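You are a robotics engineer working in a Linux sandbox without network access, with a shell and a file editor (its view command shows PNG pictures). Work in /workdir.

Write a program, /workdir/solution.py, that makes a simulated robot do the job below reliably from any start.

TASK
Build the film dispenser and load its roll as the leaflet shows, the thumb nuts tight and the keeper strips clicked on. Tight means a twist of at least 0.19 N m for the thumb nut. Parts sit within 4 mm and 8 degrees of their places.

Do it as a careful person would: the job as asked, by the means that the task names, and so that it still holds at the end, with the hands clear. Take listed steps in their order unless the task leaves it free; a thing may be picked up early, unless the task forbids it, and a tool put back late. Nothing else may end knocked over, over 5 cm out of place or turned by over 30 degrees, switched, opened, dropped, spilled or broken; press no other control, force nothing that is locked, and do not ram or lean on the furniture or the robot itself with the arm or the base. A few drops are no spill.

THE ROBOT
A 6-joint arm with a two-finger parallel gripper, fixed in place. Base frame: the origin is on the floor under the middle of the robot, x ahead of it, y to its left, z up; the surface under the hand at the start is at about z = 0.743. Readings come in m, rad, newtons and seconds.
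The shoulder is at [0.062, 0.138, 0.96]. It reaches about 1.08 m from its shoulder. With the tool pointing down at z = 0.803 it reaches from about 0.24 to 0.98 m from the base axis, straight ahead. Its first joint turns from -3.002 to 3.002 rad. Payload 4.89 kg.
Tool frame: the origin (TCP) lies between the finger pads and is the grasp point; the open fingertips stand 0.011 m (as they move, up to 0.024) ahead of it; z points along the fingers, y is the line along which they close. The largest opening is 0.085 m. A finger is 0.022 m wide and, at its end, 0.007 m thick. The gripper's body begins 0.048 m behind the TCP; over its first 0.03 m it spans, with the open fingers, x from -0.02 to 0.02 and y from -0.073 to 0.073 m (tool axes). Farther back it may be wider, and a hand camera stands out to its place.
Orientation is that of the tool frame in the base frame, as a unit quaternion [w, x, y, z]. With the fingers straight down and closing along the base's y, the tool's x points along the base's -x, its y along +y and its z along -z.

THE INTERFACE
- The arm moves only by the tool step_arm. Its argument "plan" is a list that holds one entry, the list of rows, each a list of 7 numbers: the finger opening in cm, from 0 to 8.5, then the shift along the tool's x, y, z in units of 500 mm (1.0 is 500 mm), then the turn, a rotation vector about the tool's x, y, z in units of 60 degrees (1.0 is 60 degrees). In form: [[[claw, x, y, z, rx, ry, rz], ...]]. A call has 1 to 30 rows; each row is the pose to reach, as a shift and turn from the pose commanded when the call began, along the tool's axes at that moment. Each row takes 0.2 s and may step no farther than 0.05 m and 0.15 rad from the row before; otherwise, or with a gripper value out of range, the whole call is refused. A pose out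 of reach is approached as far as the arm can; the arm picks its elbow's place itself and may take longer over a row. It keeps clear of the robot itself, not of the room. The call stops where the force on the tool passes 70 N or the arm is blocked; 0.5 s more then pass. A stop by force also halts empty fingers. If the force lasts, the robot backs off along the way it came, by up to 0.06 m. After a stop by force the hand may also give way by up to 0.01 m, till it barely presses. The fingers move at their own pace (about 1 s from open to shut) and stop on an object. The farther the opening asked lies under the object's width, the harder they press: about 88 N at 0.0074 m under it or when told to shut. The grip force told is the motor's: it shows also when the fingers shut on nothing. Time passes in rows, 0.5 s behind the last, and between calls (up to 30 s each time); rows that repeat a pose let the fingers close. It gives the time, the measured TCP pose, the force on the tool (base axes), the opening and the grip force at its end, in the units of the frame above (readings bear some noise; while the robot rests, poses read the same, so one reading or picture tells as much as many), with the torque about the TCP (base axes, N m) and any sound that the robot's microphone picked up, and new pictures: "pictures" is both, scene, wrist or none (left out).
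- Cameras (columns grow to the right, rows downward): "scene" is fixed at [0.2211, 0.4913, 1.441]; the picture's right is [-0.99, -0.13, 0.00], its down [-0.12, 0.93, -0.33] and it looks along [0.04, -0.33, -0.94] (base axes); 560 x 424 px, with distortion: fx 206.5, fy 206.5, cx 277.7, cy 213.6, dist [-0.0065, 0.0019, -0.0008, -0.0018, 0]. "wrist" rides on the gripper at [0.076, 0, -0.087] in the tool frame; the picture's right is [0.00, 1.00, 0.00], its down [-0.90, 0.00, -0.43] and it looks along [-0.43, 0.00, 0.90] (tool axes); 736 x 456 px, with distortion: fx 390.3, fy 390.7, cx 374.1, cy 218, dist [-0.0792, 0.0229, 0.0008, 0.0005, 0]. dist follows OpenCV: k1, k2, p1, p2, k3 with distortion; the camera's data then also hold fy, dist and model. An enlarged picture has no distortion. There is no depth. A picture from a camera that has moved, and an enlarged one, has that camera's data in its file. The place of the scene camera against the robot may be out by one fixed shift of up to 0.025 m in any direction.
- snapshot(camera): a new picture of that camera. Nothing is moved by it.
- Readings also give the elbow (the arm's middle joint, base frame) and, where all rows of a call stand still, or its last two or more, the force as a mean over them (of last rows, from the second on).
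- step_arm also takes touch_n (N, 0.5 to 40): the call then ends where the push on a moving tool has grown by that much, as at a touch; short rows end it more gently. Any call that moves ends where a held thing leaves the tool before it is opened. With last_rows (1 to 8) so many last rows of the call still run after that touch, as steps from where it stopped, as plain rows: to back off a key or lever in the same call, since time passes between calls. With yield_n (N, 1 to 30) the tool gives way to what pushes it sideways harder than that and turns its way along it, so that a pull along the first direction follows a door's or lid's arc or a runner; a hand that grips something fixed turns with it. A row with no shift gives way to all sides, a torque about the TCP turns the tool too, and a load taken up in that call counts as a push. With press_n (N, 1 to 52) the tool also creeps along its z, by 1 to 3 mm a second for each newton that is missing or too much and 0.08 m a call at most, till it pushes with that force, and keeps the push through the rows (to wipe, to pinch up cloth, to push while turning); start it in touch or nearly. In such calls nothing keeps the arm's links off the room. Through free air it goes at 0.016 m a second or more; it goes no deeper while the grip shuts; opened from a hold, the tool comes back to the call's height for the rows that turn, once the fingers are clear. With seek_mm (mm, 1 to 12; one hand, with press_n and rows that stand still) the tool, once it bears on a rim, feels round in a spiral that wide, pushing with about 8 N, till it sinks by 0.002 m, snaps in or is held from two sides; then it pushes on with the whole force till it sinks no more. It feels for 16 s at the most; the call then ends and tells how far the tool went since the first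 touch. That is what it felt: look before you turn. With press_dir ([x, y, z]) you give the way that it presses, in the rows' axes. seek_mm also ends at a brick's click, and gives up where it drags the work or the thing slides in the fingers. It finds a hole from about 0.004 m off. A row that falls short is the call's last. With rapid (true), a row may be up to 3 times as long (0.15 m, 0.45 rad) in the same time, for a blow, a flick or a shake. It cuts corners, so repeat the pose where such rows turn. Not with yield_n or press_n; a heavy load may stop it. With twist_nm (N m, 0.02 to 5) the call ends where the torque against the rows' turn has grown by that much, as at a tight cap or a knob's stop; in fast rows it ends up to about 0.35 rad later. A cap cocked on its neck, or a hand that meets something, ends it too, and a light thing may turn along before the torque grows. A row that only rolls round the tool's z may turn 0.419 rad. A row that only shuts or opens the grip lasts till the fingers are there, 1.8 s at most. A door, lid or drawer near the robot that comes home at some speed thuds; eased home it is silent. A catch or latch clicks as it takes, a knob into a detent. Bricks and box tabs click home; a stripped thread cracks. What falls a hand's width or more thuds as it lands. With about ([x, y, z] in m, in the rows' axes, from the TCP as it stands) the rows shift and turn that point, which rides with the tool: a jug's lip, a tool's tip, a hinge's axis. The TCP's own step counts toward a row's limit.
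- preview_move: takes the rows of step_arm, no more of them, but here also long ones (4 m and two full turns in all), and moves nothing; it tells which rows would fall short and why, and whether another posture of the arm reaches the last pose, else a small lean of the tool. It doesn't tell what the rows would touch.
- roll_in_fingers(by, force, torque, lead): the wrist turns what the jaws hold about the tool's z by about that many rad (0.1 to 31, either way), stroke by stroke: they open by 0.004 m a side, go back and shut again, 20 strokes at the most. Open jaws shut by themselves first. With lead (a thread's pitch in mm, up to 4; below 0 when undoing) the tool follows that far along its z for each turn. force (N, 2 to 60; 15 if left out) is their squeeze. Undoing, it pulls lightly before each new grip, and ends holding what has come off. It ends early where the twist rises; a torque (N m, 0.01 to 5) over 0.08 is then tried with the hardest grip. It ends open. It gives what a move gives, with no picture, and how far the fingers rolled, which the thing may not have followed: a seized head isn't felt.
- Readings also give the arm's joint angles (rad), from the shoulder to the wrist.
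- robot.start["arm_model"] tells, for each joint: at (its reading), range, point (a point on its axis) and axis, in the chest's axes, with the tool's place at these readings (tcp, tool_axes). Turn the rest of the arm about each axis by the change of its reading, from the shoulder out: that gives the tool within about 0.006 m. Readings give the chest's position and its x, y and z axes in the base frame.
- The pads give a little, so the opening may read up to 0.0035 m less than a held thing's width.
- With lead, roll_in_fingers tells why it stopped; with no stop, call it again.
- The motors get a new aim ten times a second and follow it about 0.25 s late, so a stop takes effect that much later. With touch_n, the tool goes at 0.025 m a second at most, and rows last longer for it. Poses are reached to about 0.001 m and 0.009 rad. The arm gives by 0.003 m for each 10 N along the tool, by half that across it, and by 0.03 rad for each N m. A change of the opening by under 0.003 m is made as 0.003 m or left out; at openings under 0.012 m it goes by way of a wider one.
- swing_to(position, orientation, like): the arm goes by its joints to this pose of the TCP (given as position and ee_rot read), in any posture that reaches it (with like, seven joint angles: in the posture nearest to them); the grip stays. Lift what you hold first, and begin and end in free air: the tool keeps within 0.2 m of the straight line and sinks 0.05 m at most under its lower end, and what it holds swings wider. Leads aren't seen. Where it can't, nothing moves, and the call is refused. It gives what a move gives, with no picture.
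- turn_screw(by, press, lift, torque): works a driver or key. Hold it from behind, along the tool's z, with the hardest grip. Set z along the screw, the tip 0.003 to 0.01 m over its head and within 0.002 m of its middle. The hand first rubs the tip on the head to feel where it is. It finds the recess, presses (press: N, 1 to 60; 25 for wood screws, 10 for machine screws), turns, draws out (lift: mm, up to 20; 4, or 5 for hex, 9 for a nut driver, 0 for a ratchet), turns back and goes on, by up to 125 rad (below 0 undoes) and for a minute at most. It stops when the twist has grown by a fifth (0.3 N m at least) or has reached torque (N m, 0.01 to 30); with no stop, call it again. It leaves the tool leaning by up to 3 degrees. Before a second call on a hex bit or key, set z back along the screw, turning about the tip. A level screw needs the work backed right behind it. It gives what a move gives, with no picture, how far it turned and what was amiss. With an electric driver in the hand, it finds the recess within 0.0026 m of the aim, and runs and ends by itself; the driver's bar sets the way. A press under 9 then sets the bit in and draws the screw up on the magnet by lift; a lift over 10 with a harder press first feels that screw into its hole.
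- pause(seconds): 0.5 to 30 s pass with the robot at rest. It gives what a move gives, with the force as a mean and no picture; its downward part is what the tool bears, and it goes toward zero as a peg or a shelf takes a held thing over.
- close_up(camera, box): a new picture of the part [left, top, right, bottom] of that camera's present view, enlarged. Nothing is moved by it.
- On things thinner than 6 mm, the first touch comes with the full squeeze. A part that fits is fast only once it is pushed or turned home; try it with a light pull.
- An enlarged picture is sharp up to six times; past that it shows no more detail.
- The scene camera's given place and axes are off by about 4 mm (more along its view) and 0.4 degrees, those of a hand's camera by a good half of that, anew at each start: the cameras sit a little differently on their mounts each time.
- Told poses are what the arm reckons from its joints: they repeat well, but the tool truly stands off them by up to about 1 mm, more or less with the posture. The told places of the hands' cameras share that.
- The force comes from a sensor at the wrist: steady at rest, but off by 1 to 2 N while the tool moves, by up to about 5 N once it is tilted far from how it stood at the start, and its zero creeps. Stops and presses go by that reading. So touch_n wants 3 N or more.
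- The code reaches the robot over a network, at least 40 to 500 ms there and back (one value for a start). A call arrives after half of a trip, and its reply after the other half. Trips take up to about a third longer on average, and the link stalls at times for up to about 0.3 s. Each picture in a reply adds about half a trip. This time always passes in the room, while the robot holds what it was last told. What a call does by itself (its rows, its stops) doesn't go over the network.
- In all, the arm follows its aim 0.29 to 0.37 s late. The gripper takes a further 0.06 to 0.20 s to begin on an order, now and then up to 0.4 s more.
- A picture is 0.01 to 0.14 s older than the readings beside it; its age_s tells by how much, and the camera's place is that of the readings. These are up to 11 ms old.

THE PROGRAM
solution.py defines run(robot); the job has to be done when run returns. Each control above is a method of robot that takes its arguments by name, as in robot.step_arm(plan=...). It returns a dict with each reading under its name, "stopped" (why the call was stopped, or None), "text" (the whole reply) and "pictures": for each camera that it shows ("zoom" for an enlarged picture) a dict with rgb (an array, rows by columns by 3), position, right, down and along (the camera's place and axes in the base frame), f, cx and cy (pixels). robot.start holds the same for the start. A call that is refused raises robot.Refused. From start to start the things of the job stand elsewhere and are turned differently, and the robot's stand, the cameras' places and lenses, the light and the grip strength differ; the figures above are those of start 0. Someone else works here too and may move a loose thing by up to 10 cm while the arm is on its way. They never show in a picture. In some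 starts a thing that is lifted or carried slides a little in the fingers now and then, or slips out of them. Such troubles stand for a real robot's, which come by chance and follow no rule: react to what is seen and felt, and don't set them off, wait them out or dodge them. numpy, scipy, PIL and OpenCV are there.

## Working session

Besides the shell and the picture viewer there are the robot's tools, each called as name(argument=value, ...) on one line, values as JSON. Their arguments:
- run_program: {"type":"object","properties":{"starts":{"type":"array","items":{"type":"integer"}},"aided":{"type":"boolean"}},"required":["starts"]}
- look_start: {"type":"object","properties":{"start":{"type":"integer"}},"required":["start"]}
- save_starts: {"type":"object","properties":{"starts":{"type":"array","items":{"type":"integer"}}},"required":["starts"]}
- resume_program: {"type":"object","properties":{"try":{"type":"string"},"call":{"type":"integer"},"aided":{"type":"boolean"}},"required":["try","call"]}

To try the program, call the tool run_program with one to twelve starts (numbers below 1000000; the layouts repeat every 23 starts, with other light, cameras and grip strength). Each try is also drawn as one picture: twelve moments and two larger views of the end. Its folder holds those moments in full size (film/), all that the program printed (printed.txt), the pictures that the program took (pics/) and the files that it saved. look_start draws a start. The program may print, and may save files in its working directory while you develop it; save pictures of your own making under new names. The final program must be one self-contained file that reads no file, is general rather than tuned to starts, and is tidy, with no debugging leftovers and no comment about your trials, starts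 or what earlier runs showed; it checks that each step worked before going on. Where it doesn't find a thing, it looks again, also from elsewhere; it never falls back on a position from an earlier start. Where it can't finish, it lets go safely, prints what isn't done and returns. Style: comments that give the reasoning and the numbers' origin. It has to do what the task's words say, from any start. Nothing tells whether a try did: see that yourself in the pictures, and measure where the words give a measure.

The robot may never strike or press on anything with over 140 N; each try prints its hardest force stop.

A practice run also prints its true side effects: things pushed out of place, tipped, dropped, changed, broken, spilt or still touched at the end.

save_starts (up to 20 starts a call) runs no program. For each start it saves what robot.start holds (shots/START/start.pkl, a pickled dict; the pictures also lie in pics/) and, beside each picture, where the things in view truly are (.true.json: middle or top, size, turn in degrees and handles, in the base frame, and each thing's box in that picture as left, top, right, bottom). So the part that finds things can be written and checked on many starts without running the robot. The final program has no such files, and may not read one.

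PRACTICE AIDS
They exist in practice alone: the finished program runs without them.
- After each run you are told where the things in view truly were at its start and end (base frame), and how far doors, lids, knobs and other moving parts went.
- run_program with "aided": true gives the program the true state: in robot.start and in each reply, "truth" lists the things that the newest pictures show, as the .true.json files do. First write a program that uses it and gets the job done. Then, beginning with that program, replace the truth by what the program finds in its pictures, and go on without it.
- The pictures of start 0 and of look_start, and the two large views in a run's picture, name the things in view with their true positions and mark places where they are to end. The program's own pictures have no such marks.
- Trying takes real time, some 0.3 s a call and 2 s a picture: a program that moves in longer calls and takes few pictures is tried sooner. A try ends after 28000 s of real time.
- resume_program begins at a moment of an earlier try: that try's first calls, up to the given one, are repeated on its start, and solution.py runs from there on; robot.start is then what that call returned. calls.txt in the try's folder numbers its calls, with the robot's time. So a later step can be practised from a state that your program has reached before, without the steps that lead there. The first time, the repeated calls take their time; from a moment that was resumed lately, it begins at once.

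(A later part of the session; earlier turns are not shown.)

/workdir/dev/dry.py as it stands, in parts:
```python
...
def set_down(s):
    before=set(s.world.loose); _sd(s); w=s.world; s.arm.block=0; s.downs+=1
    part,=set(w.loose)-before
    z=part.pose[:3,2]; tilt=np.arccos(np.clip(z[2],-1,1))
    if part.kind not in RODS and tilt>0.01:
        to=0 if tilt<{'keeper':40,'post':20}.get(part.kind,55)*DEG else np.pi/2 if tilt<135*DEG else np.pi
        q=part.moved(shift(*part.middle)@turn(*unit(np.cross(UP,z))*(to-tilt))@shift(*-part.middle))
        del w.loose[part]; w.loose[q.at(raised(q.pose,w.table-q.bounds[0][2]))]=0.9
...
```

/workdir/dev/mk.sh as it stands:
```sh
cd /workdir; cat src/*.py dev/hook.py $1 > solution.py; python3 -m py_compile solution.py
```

```bash
cd /workdir; sed -i "s/{'keeper':40/{'keeper':46/" dev/dry.py; sh dev/mk.sh
```

```text
(no output)
```

run_program(starts=[427,430,431,432,433,434,435,436,437,438], aided=true)

```text
start 427: the program ran to its end; ended at 1394 s after 688 calls; force stops 0; side effects: none; picture: runs/067_start427/film.png
truly, at the start (base frame, m): dispenser base middle [0.61, -0.298, 0.761], turned -128.0 degrees; side cheek middle [0.786, -0.145, 0.768], turned -129.0 degrees; side cheek middle [0.96, -0.101, 0.768], turned 156.0 degrees; cradle roller middle [0.543, -0.74, 0.762], turned 129.0 degrees; guide bar middle [0.384, -0.501, 0.763], turned -139.0 degrees; cradle roller middle [0.282, -0.41, 0.757], turned -120.0 degrees; guide bar middle [0.416, -0.538, 0.763], turned -139.0 degrees; narrow film roll middle [0.657, -0.492, 0.767], turned -123.0 degrees; dish post middle [0.89, 0.021, 0.764], turned 67.0 degrees; cup dish middle [0.7, -0.035, 0.757], turned 5.0 degrees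; thumb nut middle [0.765, 0.058, 0.755], turned 52.0 degrees; thumb nut middle [0.961, 0.047, 0.755], turned -33.0 degrees; thumb nut middle [0.885, -0.035, 0.755], turned -89.0 degrees; thumb nut middle [0.832, 0.08, 0.755], turned -173.0 degrees; keeper strip middle [0.566, -0.096, 0.752], turned -43.0 degrees; keeper strip middle [0.456, -0.248, 0.752], turned -39.0 degrees
truly, at the end (base frame, m): dispenser base middle [0.614, -0.3, 0.761], turned -129.0 degrees; side cheek middle [0.713, -0.235, 0.778], turned 51.0 degrees; side cheek middle [0.572, -0.41, 0.778], turned -129.0 degrees; cradle roller middle [0.627, -0.31, 0.781], turned -129.0 degrees; guide bar middle [0.681, -0.353, 0.786], turned -129.0 degrees; guide bar middle [0.603, -0.292, 0.786], turned -129.0 degrees; narrow film roll middle [0.643, -0.323, 0.806], turned -129.0 degrees; dish post middle [0.56, -0.257, 0.774], turned 43.0 degrees; cup dish middle [0.56, -0.257, 0.798], turned -19.0 degrees; thumb nut middle [0.538, -0.401, 0.769], turned -43.0 degrees; thumb nut middle [0.588, -0.441, 0.769], turned -133.0 degrees; thumb nut middle [0.746, -0.244, 0.769], turned -140.0 degrees; thumb nut middle [0.696, -0.204, 0.769], turned 125.0 degrees; keeper strip middle [0.697, -0.255, 0.801], turned -129.0 degrees; keeper strip middle [0.588, -0.39, 0.801], turned 51.0 degrees; leaflet middle [0.869, -0.503, 0.883], turned -132.0 degrees
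rear left nut: tightened to 0.44 N m
front left nut: tightened to 0.42 N m
rear right nut: tightened to 0.44 N m
front right nut: tightened to 0.48 N m
The dispenser is built and loaded.
calls 688 clock 1394.2 wall 1516 cpu 135

start 430: the program ran to its end; ended at 1468 s after 676 calls; force stops 0; side effects: none; picture: runs/067_start430/film.png
truly, at the start (base frame, m): dispenser base middle [0.699, 0.414, 0.749], turned -42.0 degrees; side cheek middle [0.578, 0.642, 0.756], turned 148.0 degrees; side cheek middle [0.446, 0.743, 0.756], turned -157.0 degrees; cradle roller middle [0.941, 0.163, 0.756], turned -53.0 degrees; guide bar middle [0.848, 0.083, 0.751], turned -65.0 degrees; cradle roller middle [0.99, 0.199, 0.756], turned -53.0 degrees; guide bar middle [0.895, 0.128, 0.75], turned -53.0 degrees; narrow film roll middle [1.096, 0.18, 0.764], turned -55.0 degrees; dish post middle [0.444, 0.587, 0.752], turned -179.0 degrees; cup dish middle [0.482, 0.501, 0.745], turned 87.0 degrees; thumb nut middle [0.726, 0.638, 0.742], turned -142.0 degrees; thumb nut middle [0.675, 0.776, 0.742], turned -100.0 degrees; thumb nut middle [0.288, 0.603, 0.742], turned 8.0 degrees; thumb nut middle [0.358, 0.598, 0.742], turned -7.0 degrees; keeper strip middle [0.518, 0.358, 0.74], turned 46.0 degrees; keeper strip middle [0.678, 0.233, 0.74], turned 55.0 degrees
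truly, at the end (base frame, m): dispenser base middle [0.701, 0.415, 0.749], turned -42.0 degrees; side cheek middle [0.641, 0.521, 0.766], turned 138.0 degrees; side cheek middle [0.813, 0.367, 0.766], turned -42.0 degrees; cradle roller middle [0.74, 0.459, 0.769], turned -42.0 degrees; guide bar middle [0.694, 0.406, 0.775], turned 138.0 degrees; cradle roller middle [0.713, 0.429, 0.769], turned -42.0 degrees; guide bar middle [0.761, 0.481, 0.775], turned -42.0 degrees; narrow film roll middle [0.727, 0.443, 0.795], turned -42.0 degrees; dish post middle [0.654, 0.363, 0.762], turned 154.0 degrees; cup dish middle [0.654, 0.363, 0.786], turned 59.0 degrees; thumb nut middle [0.845, 0.381, 0.758], turned 3.0 degrees; thumb nut middle [0.801, 0.332, 0.758], turned 81.0 degrees; thumb nut middle [0.652, 0.554, 0.758], turned 179.0 degrees; thumb nut middle [0.608, 0.506, 0.758], turned 175.0 degrees; keeper strip middle [0.793, 0.385, 0.79], turned 138.0 degrees; keeper strip middle [0.661, 0.503, 0.79], turned 138.0 degrees
rear left nut: tightened to 0.42 N m
front left nut: tightened to 0.44 N m
rear right nut: tightened to 0.42 N m
front right nut: tightened to 0.46 N m
The dispenser is built and loaded.
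calls 676 clock 1467.5 wall 1593 cpu 126

start 431: the program ran to its end; ended at 1505 s after 719 calls; force stops 0; side effects: none; picture: runs/067_start431/film.png
truly, at the start (base frame, m): dispenser base middle [0.648, 0.358, 0.757], turned -38.0 degrees; side cheek middle [0.519, 0.567, 0.765], turned -31.0 degrees; side cheek middle [0.417, 0.665, 0.765], turned 48.0 degrees; cradle roller middle [0.885, 0.151, 0.763], turned -39.0 degrees; guide bar middle [0.764, 0.059, 0.748], turned -58.0 degrees; cradle roller middle [0.92, 0.194, 0.763], turned -39.0 degrees; guide bar middle [0.853, 0.11, 0.757], turned -39.0 degrees; narrow film roll middle [0.991, 0.373, 0.764], turned 141.0 degrees; dish post middle [0.296, 0.542, 0.761], turned -59.0 degrees; cup dish middle [0.384, 0.444, 0.753], turned -41.0 degrees; thumb nut middle [0.66, 0.552, 0.75], turned -150.0 degrees; thumb nut middle [0.353, 0.586, 0.75], turned 47.0 degrees; thumb nut middle [0.259, 0.675, 0.75], turned 57.0 degrees; thumb nut middle [0.541, 0.693, 0.75], turned -100.0 degrees; keeper strip middle [0.47, 0.315, 0.748], turned 50.0 degrees; keeper strip middle [0.462, 0.268, 0.748], turned 47.0 degrees
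truly, at the end (base frame, m): dispenser base middle [0.647, 0.358, 0.757], turned -38.0 degrees; side cheek middle [0.576, 0.466, 0.776], turned 142.0 degrees; side cheek middle [0.768, 0.312, 0.776], turned -38.0 degrees; cradle roller middle [0.685, 0.406, 0.779], turned -39.0 degrees; guide bar middle [0.639, 0.347, 0.785], turned 141.0 degrees; cradle roller middle [0.658, 0.372, 0.779], turned -39.0 degrees; guide bar middle [0.706, 0.431, 0.785], turned -38.0 degrees; narrow film roll middle [0.672, 0.389, 0.806], turned 141.0 degrees; dish post middle [0.601, 0.299, 0.772], turned -95.0 degrees; cup dish middle [0.6, 0.299, 0.797], turned -64.0 degrees; thumb nut middle [0.802, 0.331, 0.767], turned -123.0 degrees; thumb nut middle [0.759, 0.276, 0.767], turned 51.0 degrees; thumb nut middle [0.542, 0.447, 0.767], turned 80.0 degrees; thumb nut middle [0.585, 0.502, 0.767], turned -68.0 degrees; keeper strip middle [0.745, 0.33, 0.801], turned 142.0 degrees; keeper strip middle [0.598, 0.448, 0.801], turned 142.0 degrees
rear left nut: tightened to 0.56 N m
front left nut: tightened to 0.49 N m
rear right nut: tightened to 0.55 N m
front right nut: tightened to 0.43 N m
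The dispenser is built and loaded.
calls 719 clock 1504.9 wall 1697 cpu 123

start 432: the program ran to its end; ended at 1356 s after 704 calls; force stops 0; side effects: none; picture: runs/067_start432/film.png
truly, at the start (base frame, m): dispenser base middle [0.717, 0.339, 0.759], turned -42.0 degrees; side cheek middle [0.579, 0.585, 0.766], turned -124.0 degrees; side cheek middle [0.501, 0.737, 0.766], turned -166.0 degrees; cradle roller middle [0.916, 0.113, 0.765], turned -40.0 degrees; guide bar middle [0.702, 0.131, 0.75], turned -40.0 degrees; cradle roller middle [0.95, 0.154, 0.765], turned -40.0 degrees; guide bar middle [0.978, 0.304, 0.75], turned -41.0 degrees; narrow film roll middle [0.991, 0.203, 0.775], turned -40.0 degrees; dish post middle [0.321, 0.508, 0.762], turned -71.0 degrees; cup dish middle [0.377, 0.439, 0.755], turned 110.0 degrees; thumb nut middle [0.299, 0.467, 0.753], turned -46.0 degrees; thumb nut middle [0.541, 0.436, 0.753], turned 52.0 degrees; thumb nut middle [0.376, 0.584, 0.753], turned -49.0 degrees; thumb nut middle [0.252, 0.635, 0.753], turned 142.0 degrees; keeper strip middle [0.546, 0.265, 0.75], turned 53.0 degrees; keeper strip middle [0.703, 0.076, 0.75], turned -127.0 degrees
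truly, at the end (base frame, m): dispenser base middle [0.716, 0.339, 0.759], turned -42.0 degrees; side cheek middle [0.825, 0.29, 0.776], turned -42.0 degrees; side cheek middle [0.657, 0.442, 0.776], turned 138.0 degrees; cradle roller middle [0.755, 0.381, 0.779], turned -42.0 degrees; guide bar middle [0.775, 0.403, 0.785], turned -42.0 degrees; cradle roller middle [0.728, 0.351, 0.779], turned -42.0 degrees; guide bar middle [0.708, 0.329, 0.785], turned -42.0 degrees; narrow film roll middle [0.741, 0.366, 0.804], turned -42.0 degrees; dish post middle [0.67, 0.287, 0.772], turned -98.0 degrees; cup dish middle [0.669, 0.287, 0.796], turned 83.0 degrees; thumb nut middle [0.857, 0.305, 0.768], turned -169.0 degrees; thumb nut middle [0.667, 0.475, 0.768], turned -42.0 degrees; thumb nut middle [0.814, 0.257, 0.768], turned 168.0 degrees; thumb nut middle [0.624, 0.428, 0.768], turned 18.0 degrees; keeper strip middle [0.805, 0.308, 0.799], turned 138.0 degrees; keeper strip middle [0.677, 0.425, 0.799], turned -42.0 degrees
rear left nut: tightened to 0.46 N m
front left nut: tightened to 0.43 N m
rear right nut: tightened to 0.44 N m
front right nut: tightened to 0.45 N m
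The dispenser is built and loaded.
calls 704 clock 1356.2 wall 1486 cpu 132

start 433: the program ran to its end; ended at 1290 s after 666 calls; force stops 0; side effects: none; picture: runs/067_start433/film.png
truly, at the start (base frame, m): dispenser base middle [0.664, 0.317, 0.751], turned -50.0 degrees; side cheek middle [0.559, 0.553, 0.758], turned 145.0 degrees; side cheek middle [0.313, 0.577, 0.758], turned -67.0 degrees; cradle roller middle [0.685, 0.021, 0.746], turned -67.0 degrees; guide bar middle [0.777, 0.006, 0.75], turned -44.0 degrees; cradle roller middle [0.962, 0.107, 0.756], turned 140.0 degrees; guide bar middle [0.81, 0.04, 0.75], turned -44.0 degrees; narrow film roll middle [1.05, 0.162, 0.757], turned -82.0 degrees; dish post middle [0.407, 0.712, 0.754], turned -116.0 degrees; cup dish middle [0.37, 0.345, 0.746], turned 29.0 degrees; thumb nut middle [0.629, 0.664, 0.743], turned 145.0 degrees; thumb nut middle [0.23, 0.497, 0.743], turned 79.0 degrees; thumb nut middle [0.563, 0.179, 0.743], turned -150.0 degrees; thumb nut middle [0.297, 0.441, 0.743], turned -143.0 degrees; keeper strip middle [0.49, 0.261, 0.74], turned 39.0 degrees; keeper strip middle [0.622, 0.071, 0.74], turned 32.0 degrees
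truly, at the end (base frame, m): dispenser base middle [0.665, 0.319, 0.751], turned -51.0 degrees; side cheek middle [0.617, 0.446, 0.77], turned 129.0 degrees; side cheek middle [0.779, 0.247, 0.77], turned -51.0 degrees; guide bar middle [0.655, 0.31, 0.78], turned -51.0 degrees; cradle roller middle [0.68, 0.331, 0.773], turned 129.0 degrees; guide bar middle [0.743, 0.381, 0.78], turned -51.0 degrees; narrow film roll middle [0.698, 0.346, 0.802], turned 129.0 degrees; dish post middle [0.604, 0.269, 0.766], turned -166.0 degrees; cup dish middle [0.604, 0.27, 0.793], turned 23.0 degrees; thumb nut middle [0.818, 0.256, 0.76], turned -164.0 degrees; thumb nut middle [0.578, 0.435, 0.76], turned 130.0 degrees; thumb nut middle [0.761, 0.21, 0.76], turned -55.0 degrees; thumb nut middle [0.634, 0.481, 0.76], turned -74.0 degrees; keeper strip middle [0.76, 0.27, 0.796], turned 130.0 degrees; keeper strip middle [0.636, 0.423, 0.796], turned 129.0 degrees; leaflet middle [0.891, 0.516, 0.877], turned -53.0 degrees
rear left nut: tightened to 0.48 N m
front left nut: tightened to 0.51 N m
rear right nut: tightened to 0.45 N m
front right nut: tightened to 0.47 N m
The dispenser is built and loaded.
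calls 666 clock 1289.6 wall 1407 cpu 133

start 434: the program ran to its end; ended at 1882 s after 1020 calls; force stops 1, the hardest at 89 N; side effects: none; picture: runs/067_start434/film.png
truly, at the start (base frame, m): dispenser base middle [0.65, 0.324, 0.763], turned -53.0 degrees; side cheek middle [0.541, 0.517, 0.77], turned 129.0 degrees; side cheek middle [0.423, 0.575, 0.77], turned 140.0 degrees; cradle roller middle [0.847, 0.116, 0.769], turned -56.0 degrees; guide bar middle [0.768, 0.064, 0.764], turned -56.0 degrees; cradle roller middle [0.892, 0.146, 0.769], turned -56.0 degrees; guide bar middle [0.758, -0.049, 0.754], turned -59.0 degrees; narrow film roll middle [1.057, 0.195, 0.769], turned 93.0 degrees; dish post middle [0.654, 0.65, 0.766], turned 36.0 degrees; cup dish middle [0.37, 0.343, 0.759], turned 11.0 degrees; thumb nut middle [0.326, 0.438, 0.757], turned 17.0 degrees; thumb nut middle [0.409, 0.463, 0.757], turned 121.0 degrees; thumb nut middle [0.553, 0.626, 0.757], turned 130.0 degrees; thumb nut middle [0.334, 0.504, 0.757], turned 96.0 degrees; keeper strip middle [0.502, 0.229, 0.754], turned 56.0 degrees; keeper strip middle [0.646, 0.102, 0.754], turned 44.0 degrees
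truly, at the end (base frame, m): dispenser base middle [0.649, 0.324, 0.763], turned -53.0 degrees; side cheek middle [0.609, 0.439, 0.781], turned 127.0 degrees; side cheek middle [0.748, 0.254, 0.781], turned -53.0 degrees; cradle roller middle [0.695, 0.36, 0.783], turned -53.0 degrees; guide bar middle [0.72, 0.377, 0.789], turned -53.0 degrees; cradle roller middle [0.662, 0.335, 0.783], turned -53.0 degrees; guide bar middle [0.639, 0.316, 0.789], turned -53.0 degrees; narrow film roll middle [0.679, 0.347, 0.809], turned -53.0 degrees; dish post middle [0.593, 0.281, 0.777], turned -56.0 degrees; cup dish middle [0.593, 0.281, 0.801], turned 3.0 degrees; thumb nut middle [0.627, 0.47, 0.772], turned -107.0 degrees; thumb nut middle [0.732, 0.223, 0.772], turned -139.0 degrees; thumb nut middle [0.574, 0.431, 0.772], turned 3.0 degrees; thumb nut middle [0.784, 0.263, 0.772], turned -85.0 degrees; keeper strip middle [0.732, 0.276, 0.804], turned 127.0 degrees; keeper strip middle [0.626, 0.418, 0.804], turned 127.0 degrees
rear left nut: tightened to 0.29 N m
front left nut: tightened to 0.31 N m
rear right nut: tightened to 0.28 N m
front right nut: the nut slipped out of the fingers
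front right nut: tightened to 0.29 N m
rear bar: the bar slipped out of the fingers
front bar: the bar slipped out of the fingers
right keeper: it can't be fitted in this grip
The dispenser is built and loaded.
calls 1020 clock 1882.3 wall 2360 cpu 179

start 435: the program ran to its end; ended at 1399 s after 705 calls; force stops 0; side effects: none; picture: runs/067_start435/film.png
truly, at the start (base frame, m): dispenser base middle [0.668, 0.4, 0.751], turned -42.0 degrees; side cheek middle [0.573, 0.654, 0.758], turned -35.0 degrees; side cheek middle [0.469, 0.779, 0.758], turned 121.0 degrees; cradle roller middle [0.865, 0.209, 0.757], turned -38.0 degrees; guide bar middle [0.798, 0.124, 0.752], turned -38.0 degrees; cradle roller middle [0.903, 0.257, 0.757], turned -38.0 degrees; guide bar middle [0.788, 0.099, 0.749], turned 148.0 degrees; narrow film roll middle [1.083, 0.302, 0.757], turned -107.0 degrees; cup dish middle [0.33, 0.46, 0.748], turned -74.0 degrees; thumb nut middle [0.314, 0.682, 0.745], turned 100.0 degrees; thumb nut middle [0.508, 0.562, 0.745], turned -88.0 degrees; thumb nut middle [0.347, 0.62, 0.745], turned 74.0 degrees; thumb nut middle [0.243, 0.675, 0.745], turned -159.0 degrees; keeper strip middle [0.446, 0.383, 0.742], turned -114.0 degrees; keeper strip middle [0.636, 0.194, 0.742], turned 49.0 degrees
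truly, at the end (base frame, m): dispenser base middle [0.672, 0.402, 0.751], turned -42.0 degrees; side cheek middle [0.614, 0.506, 0.769], turned 138.0 degrees; side cheek middle [0.783, 0.352, 0.769], turned -42.0 degrees; cradle roller middle [0.712, 0.444, 0.771], turned -42.0 degrees; guide bar middle [0.732, 0.466, 0.777], turned 138.0 degrees; cradle roller middle [0.685, 0.414, 0.771], turned -42.0 degrees; guide bar middle [0.665, 0.392, 0.777], turned -42.0 degrees; narrow film roll middle [0.7, 0.428, 0.797], turned 138.0 degrees; dish post middle [0.626, 0.35, 0.765], turned 51.0 degrees; cup dish middle [0.626, 0.35, 0.789], turned -101.0 degrees; thumb nut middle [0.624, 0.54, 0.76], turned 92.0 degrees; thumb nut middle [0.814, 0.366, 0.76], turned -128.0 degrees; thumb nut middle [0.771, 0.318, 0.76], turned 21.0 degrees; thumb nut middle [0.581, 0.492, 0.76], turned -178.0 degrees; keeper strip middle [0.763, 0.37, 0.792], turned -42.0 degrees; keeper strip middle [0.634, 0.489, 0.792], turned 138.0 degrees
rear left nut: tightened to 0.43 N m
front left nut: tightened to 0.46 N m
rear right nut: tightened to 0.43 N m
front right nut: tightened to 0.43 N m
The dispenser is built and loaded.
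calls 705 clock 1398.7 wall 1564 cpu 131

start 436: the program ran to its end; ended at 1392 s after 691 calls; force stops 0; side effects: none; picture: runs/067_start436/film.png
truly, at the start (base frame, m): dispenser base middle [0.62, 0.316, 0.753], turned -55.0 degrees; side cheek middle [0.434, 0.494, 0.76], turned 134.0 degrees; side cheek middle [0.453, 0.684, 0.76], turned -26.0 degrees; cradle roller middle [0.657, 0.017, 0.749], turned -39.0 degrees; guide bar middle [0.748, 0.024, 0.755], turned -43.0 degrees; cradle roller middle [0.864, 0.149, 0.76], turned -43.0 degrees; guide bar middle [0.783, 0.061, 0.755], turned -43.0 degrees; narrow film roll middle [0.943, 0.242, 0.764], turned -119.0 degrees; dish post middle [0.354, 0.385, 0.756], turned 161.0 degrees; cup dish middle [0.198, 0.534, 0.75], turned -119.0 degrees; thumb nut middle [0.248, 0.448, 0.747], turned -113.0 degrees; thumb nut middle [0.314, 0.438, 0.747], turned -170.0 degrees; thumb nut middle [0.281, 0.728, 0.747], turned -122.0 degrees; thumb nut middle [0.364, 0.598, 0.747], turned -167.0 degrees; keeper strip middle [0.396, 0.268, 0.744], turned 46.0 degrees; keeper strip middle [0.584, 0.119, 0.744], turned 44.0 degrees
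truly, at the end (base frame, m): dispenser base middle [0.619, 0.315, 0.753], turned -55.0 degrees; side cheek middle [0.583, 0.434, 0.771], turned 125.0 degrees; side cheek middle [0.719, 0.24, 0.771], turned -55.0 degrees; guide bar middle [0.609, 0.307, 0.78], turned -55.0 degrees; cradle roller middle [0.633, 0.326, 0.774], turned -55.0 degrees; guide bar middle [0.694, 0.366, 0.78], turned -55.0 degrees; narrow film roll middle [0.651, 0.337, 0.8], turned 125.0 degrees; dish post middle [0.561, 0.274, 0.767], turned 151.0 degrees; cup dish middle [0.561, 0.274, 0.792], turned -159.0 degrees; thumb nut middle [0.754, 0.248, 0.762], turned 20.0 degrees; thumb nut middle [0.602, 0.464, 0.762], turned 5.0 degrees; thumb nut middle [0.547, 0.426, 0.762], turned 39.0 degrees; thumb nut middle [0.699, 0.209, 0.762], turned -38.0 degrees; keeper strip middle [0.703, 0.263, 0.795], turned 125.0 degrees; keeper strip middle [0.599, 0.411, 0.795], turned 125.0 degrees; leaflet middle [0.786, 0.582, 0.878], turned -45.0 degrees
rear left nut: tightened to 0.43 N m
front left nut: tightened to 0.54 N m
rear right nut: tightened to 0.46 N m
front right nut: tightened to 0.46 N m
The dispenser is built and loaded.
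calls 691 clock 1392.4 wall 1582 cpu 130

start 437: the program ran to its end; ended at 1528 s after 672 calls; force stops 0; side effects: none; picture: runs/067_start437/film.png
truly, at the start (base frame, m): dispenser base middle [0.573, 0.339, 0.758], turned -47.0 degrees; side cheek middle [0.459, 0.551, 0.764], turned -130.0 degrees; side cheek middle [0.445, 0.708, 0.764], turned -57.0 degrees; cradle roller middle [0.792, 0.083, 0.764], turned -45.0 degrees; guide bar middle [0.717, 0.007, 0.759], turned -45.0 degrees; cradle roller middle [0.835, 0.127, 0.764], turned -45.0 degrees; guide bar middle [0.752, 0.043, 0.759], turned -45.0 degrees; narrow film roll middle [0.793, 0.375, 0.764], turned -48.0 degrees; dish post middle [0.388, 0.749, 0.761], turned 160.0 degrees; cup dish middle [0.319, 0.371, 0.754], turned -36.0 degrees; thumb nut middle [0.28, 0.695, 0.751], turned -57.0 degrees; thumb nut middle [0.284, 0.456, 0.751], turned 172.0 degrees; thumb nut middle [0.217, 0.521, 0.751], turned 29.0 degrees; keeper strip middle [0.314, 0.571, 0.749], turned 132.0 degrees; keeper strip middle [0.538, 0.147, 0.749], turned 35.0 degrees
truly, at the end (base frame, m): dispenser base middle [0.571, 0.34, 0.758], turned -49.0 degrees; side cheek middle [0.524, 0.449, 0.775], turned 131.0 degrees; side cheek middle [0.672, 0.28, 0.775], turned -49.0 degrees; guide bar middle [0.562, 0.332, 0.783], turned -49.0 degrees; cradle roller middle [0.583, 0.351, 0.777], turned -49.0 degrees; guide bar middle [0.635, 0.397, 0.783], turned -49.0 degrees; narrow film roll middle [0.599, 0.364, 0.802], turned -49.0 degrees; dish post middle [0.519, 0.295, 0.771], turned 114.0 degrees; cup dish middle [0.519, 0.295, 0.794], turned -70.0 degrees; thumb nut middle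 [0.491, 0.438, 0.766], turned 105.0 degrees; thumb nut middle [0.705, 0.29, 0.766], turned 14.0 degrees; thumb nut middle [0.657, 0.248, 0.766], turned -148.0 degrees; thumb nut middle [0.539, 0.48, 0.766], turned -125.0 degrees; keeper strip middle [0.541, 0.429, 0.798], turned 131.0 degrees; keeper strip middle [0.655, 0.3, 0.798], turned 131.0 degrees; leaflet middle [0.758, 0.626, 0.872], turned -49.0 degrees
rear left nut: tightened to 0.43 N m
front left nut: tightened to 0.43 N m
rear right nut: tightened to 0.47 N m
front right nut: tightened to 0.44 N m
The dispenser is built and loaded.
calls 672 clock 1527.4 wall 1689 cpu 131

start 438: the program ran to its end; ended at 1323 s after 696 calls; force stops 0; side effects: none; picture: runs/067_start438/film.png
truly, at the start (base frame, m): dispenser base middle [0.599, 0.331, 0.748], turned -48.0 degrees; side cheek middle [0.472, 0.55, 0.755], turned 124.0 degrees; side cheek middle [0.429, 0.728, 0.755], turned -137.0 degrees; cradle roller middle [0.795, 0.115, 0.754], turned -45.0 degrees; guide bar middle [0.646, 0.031, 0.739], turned 126.0 degrees; cradle roller middle [0.884, 0.105, 0.753], turned -43.0 degrees; guide bar middle [0.776, 0.043, 0.749], turned -63.0 degrees; narrow film roll middle [0.936, 0.269, 0.758], turned 27.0 degrees; dish post middle [0.169, 0.606, 0.751], turned 145.0 degrees; cup dish middle [0.294, 0.535, 0.744], turned 40.0 degrees; thumb nut middle [0.303, 0.423, 0.741], turned 65.0 degrees; thumb nut middle [0.385, 0.595, 0.741], turned 141.0 degrees; thumb nut middle [0.36, 0.65, 0.741], turned -81.0 degrees; thumb nut middle [0.424, 0.438, 0.741], turned 121.0 degrees; keeper strip middle [0.367, 0.292, 0.739], turned 43.0 degrees; keeper strip middle [0.511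, 0.169, 0.739], turned -130.0 degrees
truly, at the end (base frame, m): dispenser base middle [0.602, 0.331, 0.748], turned -47.0 degrees; side cheek middle [0.547, 0.446, 0.766], turned 133.0 degrees; side cheek middle [0.714, 0.27, 0.766], turned -47.0 degrees; guide bar middle [0.67, 0.395, 0.775], turned 134.0 degrees; cradle roller middle [0.614, 0.344, 0.769], turned -47.0 degrees; guide bar middle [0.592, 0.321, 0.775], turned -47.0 degrees; narrow film roll middle [0.63, 0.358, 0.796], turned -47.0 degrees; dish post middle [0.549, 0.281, 0.762], turned 98.0 degrees; cup dish middle [0.549, 0.281, 0.787], turned -7.0 degrees; thumb nut middle [0.562, 0.48, 0.757], turned -40.0 degrees; thumb nut middle [0.512, 0.433, 0.757], turned 30.0 degrees; thumb nut middle [0.749, 0.283, 0.757], turned 95.0 degrees; thumb nut middle [0.699, 0.236, 0.757], turned 5.0 degrees; keeper strip middle [0.694, 0.29, 0.791], turned 133.0 degrees; keeper strip middle [0.567, 0.425, 0.791], turned -47.0 degrees; leaflet middle [0.75, 0.552, 0.867], turned -43.0 degrees
rear left nut: tightened to 0.43 N m
front left nut: the nut has been moved
front left nut: tightened to 0.48 N m
rear right nut: tightened to 0.50 N m
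front right nut: tightened to 0.50 N m
The dispenser is built and loaded.
calls 696 clock 1323.2 wall 1495 cpu 118
```

```bash
cd /workdir; L=runs/067_start434/log.txt; grep -n -i "force" $L | grep -v "touch" | cut -c1-330 | head; grep -n PRINT $L | cut -c1-150
```

```text
697:[878 1624s]    step_arm {'press_n': 52} [732.  275.8 813.5] F [-0.2  0.3 -1.3] Mz -0.01 w 0.0133 26.8 ['stops so far: 1, the hardest at 89 N', 'stopped in row 3: the force on the tool passed its limit at 89 N (the readings are from after the stop); the c']
158:[217 403s] PRINT rear left nut: tightened to 0.29 N m
270:[355 654s] PRINT front left nut: tightened to 0.31 N m
381:[487 903s] PRINT rear right nut: tightened to 0.28 N m
394:[513 948s] PRINT front right nut: the nut slipped out of the fingers
498:[636 1184s] PRINT front right nut: tightened to 0.29 N m
546:[729 1345s] PRINT rear bar: the bar slipped out of the fingers
570:[773 1432s] PRINT front bar: the bar slipped out of the fingers
705:[882 1629s] PRINT right keeper: it can't be fitted in this grip
907:[1019 1878s] PRINT The dispenser is built and loaded.
```

```bash
cd /workdir; L=runs/067_start434/log.txt; sed -n '680,740p' $L | grep -v "fit pocket" | cut -c1-260; echo; grep -h "press_n': \(12\|26\|40\|52\)}" runs/06[07]*/log.txt | grep snap | sed "s/.*press_n': \([0-9]*\).*/\1/" | sort | uniq -c; grep -h "passed its limit" runs/0[5-6]*/log.txt | cut -c1-200
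```

```text
[844 1566s]  sees left keeper True
[844 1566s]  grip keeper [501.5 228.9 754.6] r 0.50 cost 0.1 fits 1 lean 0 roll 0.8 open+18 t 0.1
[849 1574s]   ends keeper 0.93/0.93 27 0.0 err [-0.3  0.2 -0.1] tilt 0
[849 1574s]   fit fit_closely keeper 0.99/0.99 n 253 err [-0.3  0.2 -0.1] tilt 0 pic [847, 849]
[855 1587s]  grip keeper [501.5 229.2 754.3] r 0.50 cost 0.1 fits 1 lean 0 roll 0.8 open+18 t 0.1
[858 1592s]   fit last_look keeper 0.95/0.99 n 179 [-0.3  0.   0.   0.   0.  -0.3] err [-0.3  0.   0.3] tilt 0 pic [858]
[863 1600s]    step_arm {'touch_n': 6} [501.4 228.5 776. ] F [-0.5  0.2 -1. ] Mz 0.01 w 0.0318 0.1 []
[872 1614s]   fit locate_held keeper 0.92/0.95 n 196 [-0.2  0.2  0.7  0.2  8.1 -2.6] err [0.1 0.6 0.6] tilt 0 pic [872]
[872 1614s]   fit locate_held keeper 0.92/0.95 n 196 [-0.3  0.2  0.8  1.2  9.  -2.7] err [0.1 0.6 0.5] tilt 0 pic [872]
[872 1614s]   fit locate_base base 0.83/0.97 n 779 [-0.8  0.2  0.   0.   0.  -2.2] err [-0.1  0.4  2. ] tilt 0 pic [872]
[872 1614s]   fit locate_seat cheek 0.98/0.98 n 82 [-0.9  0.2  0.   0.   0.  -2.9] err [ 0.2  0.4 -0.8] tilt 0 pic [872]
[874 1618s]    step_arm {'touch_n': 4.5} [731.8 275.5 828.7] F [ 0.2  0.  -0.6] Mz -0.01 w 0.0136 26.8 ['stopped in row 5: the force on the tool changed by as much as was asked; the commanded pose now lies on the ro']
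[874 1618s]  lower short 2.1
[875 1620s]    step_arm {'press_n': 12} [731.9 275.5 828.6] F [-2.3  1.8 11.3] Mz -0.02 w 0.0136 26.9 []
[876 1622s]    step_arm {'press_n': 26} [732.2 275.9 827.9] F [-5.9  1.  24.6] Mz -0.02 w 0.0136 26.7 []
[877 1623s]    step_arm {'press_n': 40} [732.6 276.1 825.7] F [-10.7   0.6  38.3] Mz -0.03 w 0.0136 27.7 []
[878 1624s]    step_arm {'press_n': 52} [732.  275.8 813.5] F [-0.2  0.3 -1.3] Mz -0.01 w 0.0133 26.8 ['stops so far: 1, the hardest at 89 N', 'stopped in row 3: the force on the tool passed its limit at 89 N (the readings are from after the stop); the c']
[879 1626s]    step_arm {} [730.9 276.  856.6] F [-0.6  1.  -1.3] Mz -0.02 w 0.0133 26.3 ['stops so far: 1, the hardest at 89 N']
[880 1628s]    step_arm {} [731.  276.8 847.8] F [-1.6  0.  -1.8] Mz 0.01 w 0.0133 26.5 ['stops so far: 1, the hardest at 89 N']
[881 1629s]    step_arm {} [731.6 275.8 845.6] F [-0.8  0.  -1.7] Mz 0.0 w 0.0133 26.2 ['stops so far: 1, the hardest at 89 N']
[882 1629s]   fit locate_held keeper 0.45/0.53 n 199 [-1.2  1.  -0.5  0.6  2.4 -2.3] err [  0.3   1.7 -14. ] tilt 1 pic [882]
[882 1629s]   fit locate_held keeper 0.93/0.95 n 214 [  0.4  -0.2 -15.    1.2  -0.3  -0.1] err [-0.5 -0.3  0.6] tilt 1 pic [882]
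[882 1629s]   fit locate_base base 0.66/0.96 n 790 [ 0.1 -0.2  0.   0.   0.  -0. ] err [-0.2  0.2  2. ] tilt 0 pic [882]
[882 1629s]   fit locate_seat cheek 0.96/0.96 n 97 [-0.7  0.1  0.   0.   0.  -4.5] err [ 0.3  0.4 -0.8] tilt 0 pic [882]
[882 1629s] PRINT right keeper: it can't be fitted in this grip
[883 1636s]    step_arm {} [847.  322.5 799. ] F [-0.8  0.5 -1.5] Mz 0.01 w 0.0133 26.6 ['stops so far: 1, the hardest at 89 N']
[884 1639s]    step_arm {'touch_n': 4.5} [847.3 322.5 772.4] F [-0.8  0.1 -0.5] Mz 0.02 w 0.0133 26.4 ['stops so far: 1, the hardest at 89 N', 'stopped in row 12: the force on the tool changed by as much as was asked; the commanded pose now lies on the r']
[884 1639s]  lower short -1.1
[885 1641s]    step_arm {} [847.3 322.5 772.4] F [-1.   0.3 -0.4] Mz 0.0 w 0.0252 0.1 ['stops so far: 1, the hardest at 89 N']
[886 1643s]    step_arm {} [847.1 322.5 817.1] F [-1.1  0.3 -0.9] Mz -0.01 w 0.0252 0.0 ['stops so far: 1, the hardest at 89 N']
[886 1643s]  grip keeper [846.2 322.9 766.5] r 0.85 cost 0.2 fits 1 lean 0 roll 1.3 open+18 t 0.1
[887 1644s]    step_arm {} [847.1 322.2 836.9] F [-0.3  0.8 -1.5] Mz -0.02 w 0.0252 0.2 ['stops so far: 1, the hardest at 89 N']
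[888 1647s]    step_arm {} [840.4 329.1 951.8] F [ 0.1 -0.1 -1.7] Mz -0.01 w 0.0851 0.1 ['stops so far: 1, the hardest at 89 N']
[890 1649s]    step_arm {} [761.4 283.  933.1] F [-1.4  0.1  0.6] Mz 0.02 w 0.0851 0.0 ['stops so far: 1, the hardest at 89 N']
[891 1650s]    step_arm {} [761.7 282.9 926.5] F [-2.3  0.   0.4] Mz 0.0 w 0.0851 0.0 ['stops so far: 1, the hardest at 89 N']
[892 1650s]   ends keeper 1.00/1.00 24 0.0 err [-0.2  0.5 -0.1] tilt 0
[892 1650s]   fit fit_closely keeper 0.98/0.98 n 240 err [-0.2  0.4 -0.2] tilt 0 pic [889, 892]
[893 1654s]    step_arm {} [816.5 303.4 879.8] F [-2.5 -0.7  0.6] Mz 0.02 w 0.0851 0.0 ['stops so far: 1, the hardest at 89 N']
[894 1655s]    step_arm {} [815.5 303.6 865. ] F [-2.   1.   0.2] Mz -0.07 w 0.0851 0.0 ['stops so far: 1, the hardest at 89 N']
[896 1660s]    step_arm {} [834.7 318.4 869.7] F [-0.6 -0.2 -1. ] Mz 0.0 w 0.0851 0.1 ['stops so far: 1, the hardest at 89 N']
[897 1662s]    step_arm {} [839.9 323.3 871.2] F [-0.2 -0.1 -1.5] Mz -0.03 w 0.0851 0.1 ['stops so far: 1, the hardest at 89 N']
[898 1662s]  grip keeper [848.3 323.4 754.3] r 0.85 cost 0.2 fits 1 lean 0 roll 1.3 open+18 t 0.1
[899 1666s]    step_arm {} [848.8 324.  837. ] F [-0.6  0.4 -1.4] Mz 0.0 w 0.0318 0.1 ['stops so far: 1, the hardest at 89 N']
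[900 1667s]    step_arm {} [848.8 324.  815.2] F [-0.8  0.6 -1. ] Mz 0.01 w 0.0318 0.1 ['stops so far: 1, the hardest at 89 N']
[901 1667s]   fit last_look keeper 0.96/0.99 n 179 [-0.4 -0.1  0.   0.   0.  -0.1] err [-0.4  0.1  0.3] tilt 0 pic [901]
[902 1669s]    step_arm {} [848.3 323.1 805.7] F [-0.7 -0.3 -1.5] Mz 0.01 w 0.0318 0.1 ['stops so far: 1, the hardest at 89 N']
[903 1671s]    step_arm {'touch_n': 6} [849.1 323.8 775.3] F [ 0.2  0.3 -0.5] Mz 0.01 w 0.0318 0.1 ['stops so far: 1, the hardest at 89 N']
[904 1673s]    step_arm {} [847.8 323.  775.3] F [ 0.1 -0.2 -1.2] Mz 0.02 w 0.0318 0.1 ['stops so far: 1, the hardest at 89 N']
[905 1674s]    step_arm {} [849.2 323.6 775.3] F [-0.4  0.1 -1.1] Mz 0.0 w 0.0318 0.0 ['stops so far: 1, the hardest at 89 N']
[906 1675s]    step_arm {} [848.8 322.9 775.6] F [-0.4  0.3 -0.5] Mz -0.01 w 0.0318 0.1 ['stops so far: 1, the hardest at 89 N']
[907 1677s]    step_arm {} [848.8 322.9 775.6] F [-0.6  0.6 -0.7] Mz 0.0 w 0.0136 26.7 ['stops so far: 1, the hardest at 89 N']
[908 1678s]    step_arm {} [847.8 322.8 797.8] F [-0.5 -0.3 -1.8] Mz -0.01 w 0.0136 27.3 ['stops so far: 1, the hardest at 89 N']
[909 1684s]    step_arm {} [733.2 276.6 847.4] F [-0.3  0.2 -2. ] Mz 0.0 w 0.0136 26.9 ['stops so far: 1, the hardest at 89 N']
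[910 1685s]    step_arm {} [732.9 276.7 844.4] F [ 0.   0.2 -1. ] Mz 0.01 w 0.0136 27.3 ['stops so far: 1, the hardest at 89 N']
[911 1685s]   fit locate_held keeper 0.87/0.90 n 195 [ 0.5 -0.1 -0.3  0.2 -0.3 -4.2] err [-0.4  0.5  0.3] tilt 1 pic [911]
[911 1685s]   fit locate_held keeper 0.67/0.79 n 169 [   1.5   -0.3   -5.9   -1.1 -131.7    0.6] err [-0.8 -0.1  6. ] tilt 1 pic [911]
[911 1685s]   fit locate_base base 0.69/0.96 n 785 [0.1 0.1 0.  0.  0.  0. ] err [-0.1  0.2  2. ] tilt 0 pic [911]
[911 1685s]   fit locate_seat cheek 0.98/0.98 n 84 [-0.6  0.1  0.   0.   0.  -3.3] err [ 0.6  0.4 -0.8] tilt 0 pic [911]
[912 1687s]    step_arm {} [733.  276.7 833.1] F [-0.8  0.1 -0.6] Mz 0.0 w 0.0136 27.1 ['stops so far: 1, the hardest at 89 N']

     10 12
      7 26
      3 40
     13 52
[878 1624s]    step_arm {'press_n': 52} [732.  275.8 813.5] F [-0.2  0.3 -1.3] Mz -0.01 w 0.0133 26.8 ['stops so far: 1, the hardest at 89 N', 'stopped in row 3: the force on the tool passed its limit
```

```bash
cd /workdir; L=runs/067_start434/log.txt; grep -n "press_n': \(12\|26\|40\|52\)}\|lower short" $L | tail -16| sed "s/'stops so far: 1, the hardest at 89 N'//" | cut -c1-200; for f in runs/0[56]*/log.txt; do grep -h "press_n': \(12\|26\|40\|52\)}" $f | grep "w 0.01[2-5]" | awk -v f=$f '{match($0,/press_n.: [0-9]+/); p=substr($0,RSTART+10,RLENGTH-10); match($0,/w 0.0[0-9]+ [0-9.]+/); split(substr($0,RSTART,RLENGTH),a," "); s=s" "p (index($0,"snap")?"*":""); g=a[3]} END{if(s) print substr(f,6,12),"g"g,s}'; done | grep 52
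```

```text
676:[838 1556s]    step_arm {'press_n': 12} [625.6 418.3 826.8] F [-2.8 -1.3 12.1] Mz -0.02 w 0.0136 28.1 []
677:[839 1557s]    step_arm {'press_n': 26} [625.2 417.9 825.4] F [-4.5 -1.4 23.9] Mz -0.02 w 0.0136 28.5 ['heard: snap']
693:[874 1618s]  lower short 2.1
694:[875 1620s]    step_arm {'press_n': 12} [731.9 275.5 828.6] F [-2.3  1.8 11.3] Mz -0.02 w 0.0136 26.9 []
695:[876 1622s]    step_arm {'press_n': 26} [732.2 275.9 827.9] F [-5.9  1.  24.6] Mz -0.02 w 0.0136 26.7 []
696:[877 1623s]    step_arm {'press_n': 40} [732.6 276.1 825.7] F [-10.7   0.6  38.3] Mz -0.03 w 0.0136 27.7 []
697:[878 1624s]    step_arm {'press_n': 52} [732.  275.8 813.5] F [-0.2  0.3 -1.3] Mz -0.01 w 0.0133 26.8 [, 'stopped in row 3: the force on the tool passed its limit at 89 N (the readings are from af
708:[884 1639s]  lower short -1.1
745:[916 1692s]  lower short 1.4
746:[917 1694s]    step_arm {'press_n': 12} [733.1 276.1 826.9] F [-3.5  0.7 11.5] Mz -0.04 w 0.0136 27.1 []
747:[918 1696s]    step_arm {'press_n': 26} [733.2 276.3 826.5] F [-6.9  1.3 24.9] Mz -0.05 w 0.0136 26.8 []
748:[919 1697s]    step_arm {'press_n': 40} [733.2 276.4 825.8] F [-8.8  0.2 38.1] Mz -0.01 w 0.0136 27.2 []
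749:[920 1699s]    step_arm {'press_n': 52} [732.3 276.  812.3] F [-14.2  -2.1  44.3] Mz 0.09 w 0.0133 26.7 ['heard: snap', ]
787:[950 1753s]  lower short 1.6
825:[980 1804s]  lower short 8.7
857:[1005 1852s]  lower short 0.7
051_start363 g32.3  12 26 40* 12 26 40 52*
051_start364 g44.3  12 26 40* 12 26 40 52*
051_start366 g31.5  12 26 40 52* 12 26 40 52*
054_start373 g52.8  12 26 40* 12 26*
054_start374 g52.5  12 26 40 52*
054_start375 g74.0  12 26 40 52* 12 26 40*
060_start400 g70.2  12 26 40 52* 12 26 40 52*
060_start401 g72.9  12 26 40 52* 12 26 40 52*
060_start402 g52.1  12 12
060_start403 g39.3  12 26 40* 12 26 40 52*
060_start404 g33.7  12 26 40 52* 12 26 40 52*
060_start407 g38.6  12 26 40 52* 12 26 40*
067_start427 g56.4  12 26 40 52* 12 26 40 52*
067_start434 g26.7  12 26* 12 26 40 52 12 26 40 52*
067_start436 g54.2  12 26 40 52* 12 26 40 52*
```

```bash
cd /workdir; L=runs/067_start434/log.txt; sed -n '749,753p;824,830p' $L| sed "s/'stops so far: 1, the hardest at 89 N'//" | cut -c1-200; sed -n 1,40p src/30_parts.py; for f in runs/06[07]*/log.txt; do grep -B3 -h "press_n': 12}" $f | grep "lower short" | awk '{printf "%s ",$NF}'; done
```

```text
[920 1699s]    step_arm {'press_n': 52} [732.3 276.  812.3] F [-14.2  -2.1  44.3] Mz 0.09 w 0.0133 26.7 ['heard: snap', ]
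[921 1701s]    step_arm {} [732.  276.2 813. ] F [-1.5  0.5  1.7] Mz 0.01 w 0.0185 0.3 []
[922 1703s]    step_arm {} [732.7 275.7 834.5] F [-0.4  0.7 -1.6] Mz -0.02 w 0.0185 0.1 []
[923 1704s]    step_arm {} [732.8 275.6 846.1] F [-0.4  0.2 -1.4] Mz -0.03 w 0.0185 0.0 []
[924 1708s]    step_arm {} [737.3 272.4 968.4] F [-0.8  0.9 -0.8] Mz -0.01 w 0.0851 0.0 []
[980 1804s]    step_arm {'touch_n': 4.5} [591.4 281.1 807.5] F [ 1.9 -0.9 -3.2] Mz -0.01 w 0.0171 19.7 [, 'stopped in row 5: the force on the tool changed by as much as was asked; the commanded pose n
[980 1804s]  lower short 8.7
[981 1812s]    step_arm {'press_n': 8, 'seek_mm': 3} [593.8 281.7 797.5] F [-0.3  0.3 -2.4] Mz 0.0 w 0.0168 19.5 ['the tool went since the first touch: [0.0022, 0.0007, -0.0013]', , 'stopped in row 4:
[982 1813s]    step_arm {'press_n': 14} [594.2 281.8 794.4] F [-3.  -0.8 11. ] Mz 0.0 w 0.0168 20.6 []
[983 1815s]    step_arm {} [594.3 281.8 794.5] F [-0.8  0.  -1. ] Mz 0.0 w 0.029 0.1 []
[984 1817s]    step_arm {} [593.4 282.1 833.8] F [-0.2  0.6 -1.2] Mz -0.02 w 0.029 0.1 []
[985 1818s]    step_arm {} [593.4 282.  844.3] F [-0.9  0.1 -1.7] Mz -0.02 w 0.029 0.1 []
# --------------------------------------------------------------------------
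# The kit. Its parts keep their proportions, so the figures below, measured in
# close-ups, are millimetres for a base 300 mm long; the program measures the
# base and scales them. Each part's origin is in the middle of its underside,
# z up, but a rod (roller, bar, roll) has it in its centre. Long parts lie along x.
# --------------------------------------------------------------------------

# The plate stands on feet; y points to the rear, where the cheeks go.
BASE = SimpleNamespace(half_length=149.85, half_width=103.9, underside=4.1, top=9.8, stud_x=126.6,
                       stud_row=36.7, stud_radius=2.85, stud_top=30.0, socket_y=-68.45,
                       socket_radius=13.95, socket_bore=8.8, socket_top=21.7)
# The wall stands on the foot's edge at -y. Each slot has a place along x and a floor.
CHEEK = SimpleNamespace(half_length=61.7, half_width=29.93, foot=4.2, wall=7.42, top=42.8, hole_x=31.75,
                        hole_y=14.05, hole_radius=3.43, roller_slot=19.65, roller_floor=20.2,
                        bar_slot=49.6, bar_floor=25.8, half_slot=4.3, chamfer=2.2)
NUT = SimpleNamespace(radius=11.8, top=16.7, collar_radius=7.5, collar=5.4, bore=3.2)
ROLLER = SimpleNamespace(radius=11.1, half_body=81.1, chamfer=1.1, pin_radius=3.8, half_length=90.6)
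BAR = SimpleNamespace(radius=6.05, half_body=81.1, chamfer=1.3, pin_radius=3.8, half_length=90.6)
# The film roll's "pins" are the ends of its card core.
ROLL = SimpleNamespace(radius=21.0, half_body=73.7, chamfer=0.5, pin_radius=17.85, half_length=75.95)
# A keeper has a pocket underneath that takes the top of a cheek's wall.
KEEPER = SimpleNamespace(half_length=65.05, half_width=6.55, top=11.9, pocket=3.7)
POST = SimpleNamespace(radius=8.4, shoulder=29.6, pin_radius=4.75, top=35.5)
DISH = SimpleNamespace(radius=35.55, inner=32.75, top=22.1, floor=5.4, hole=5.2)
RODS = {"roller": ROLLER, "bar": BAR, "roll": ROLL}

ROUND = ("nut", "post", "dish")
GREY_KINDS = ("nut", "bar", "keeper", "roll")


def stud_places():
    """The studs' feet on the base: rear left, rear right, front left, front right."""
    return [np.array([side * BASE.stud_x, BASE.stud_row + row * CHEEK.hole_x, BASE.top])
            for row in (1, -1) for side in (-1, 1)]


def base_shape():
    shape, x, y = Shape(), BASE.half_length, BASE.half_width
    shape.box((-x, -y, BASE.underside), (x, y, BASE.top))
    shape.frame(-x, x, -y, y, BASE.top)
1.4 1.3 1.4 1.0 0.0 0.1 1.3 1.1 0.9 0.6 1.0 1.2 1.6 1.6 1.2 1.0 0.8 1.4 0.3 1.8 1.0 1.3 1.4 2.0 1.2 1.6 1.3 1.0 0.2 0.7 1.3 2.1 1.4 1.8 1.5 1.8 1.8 1.3 1.5 0.2 -0.3 
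```

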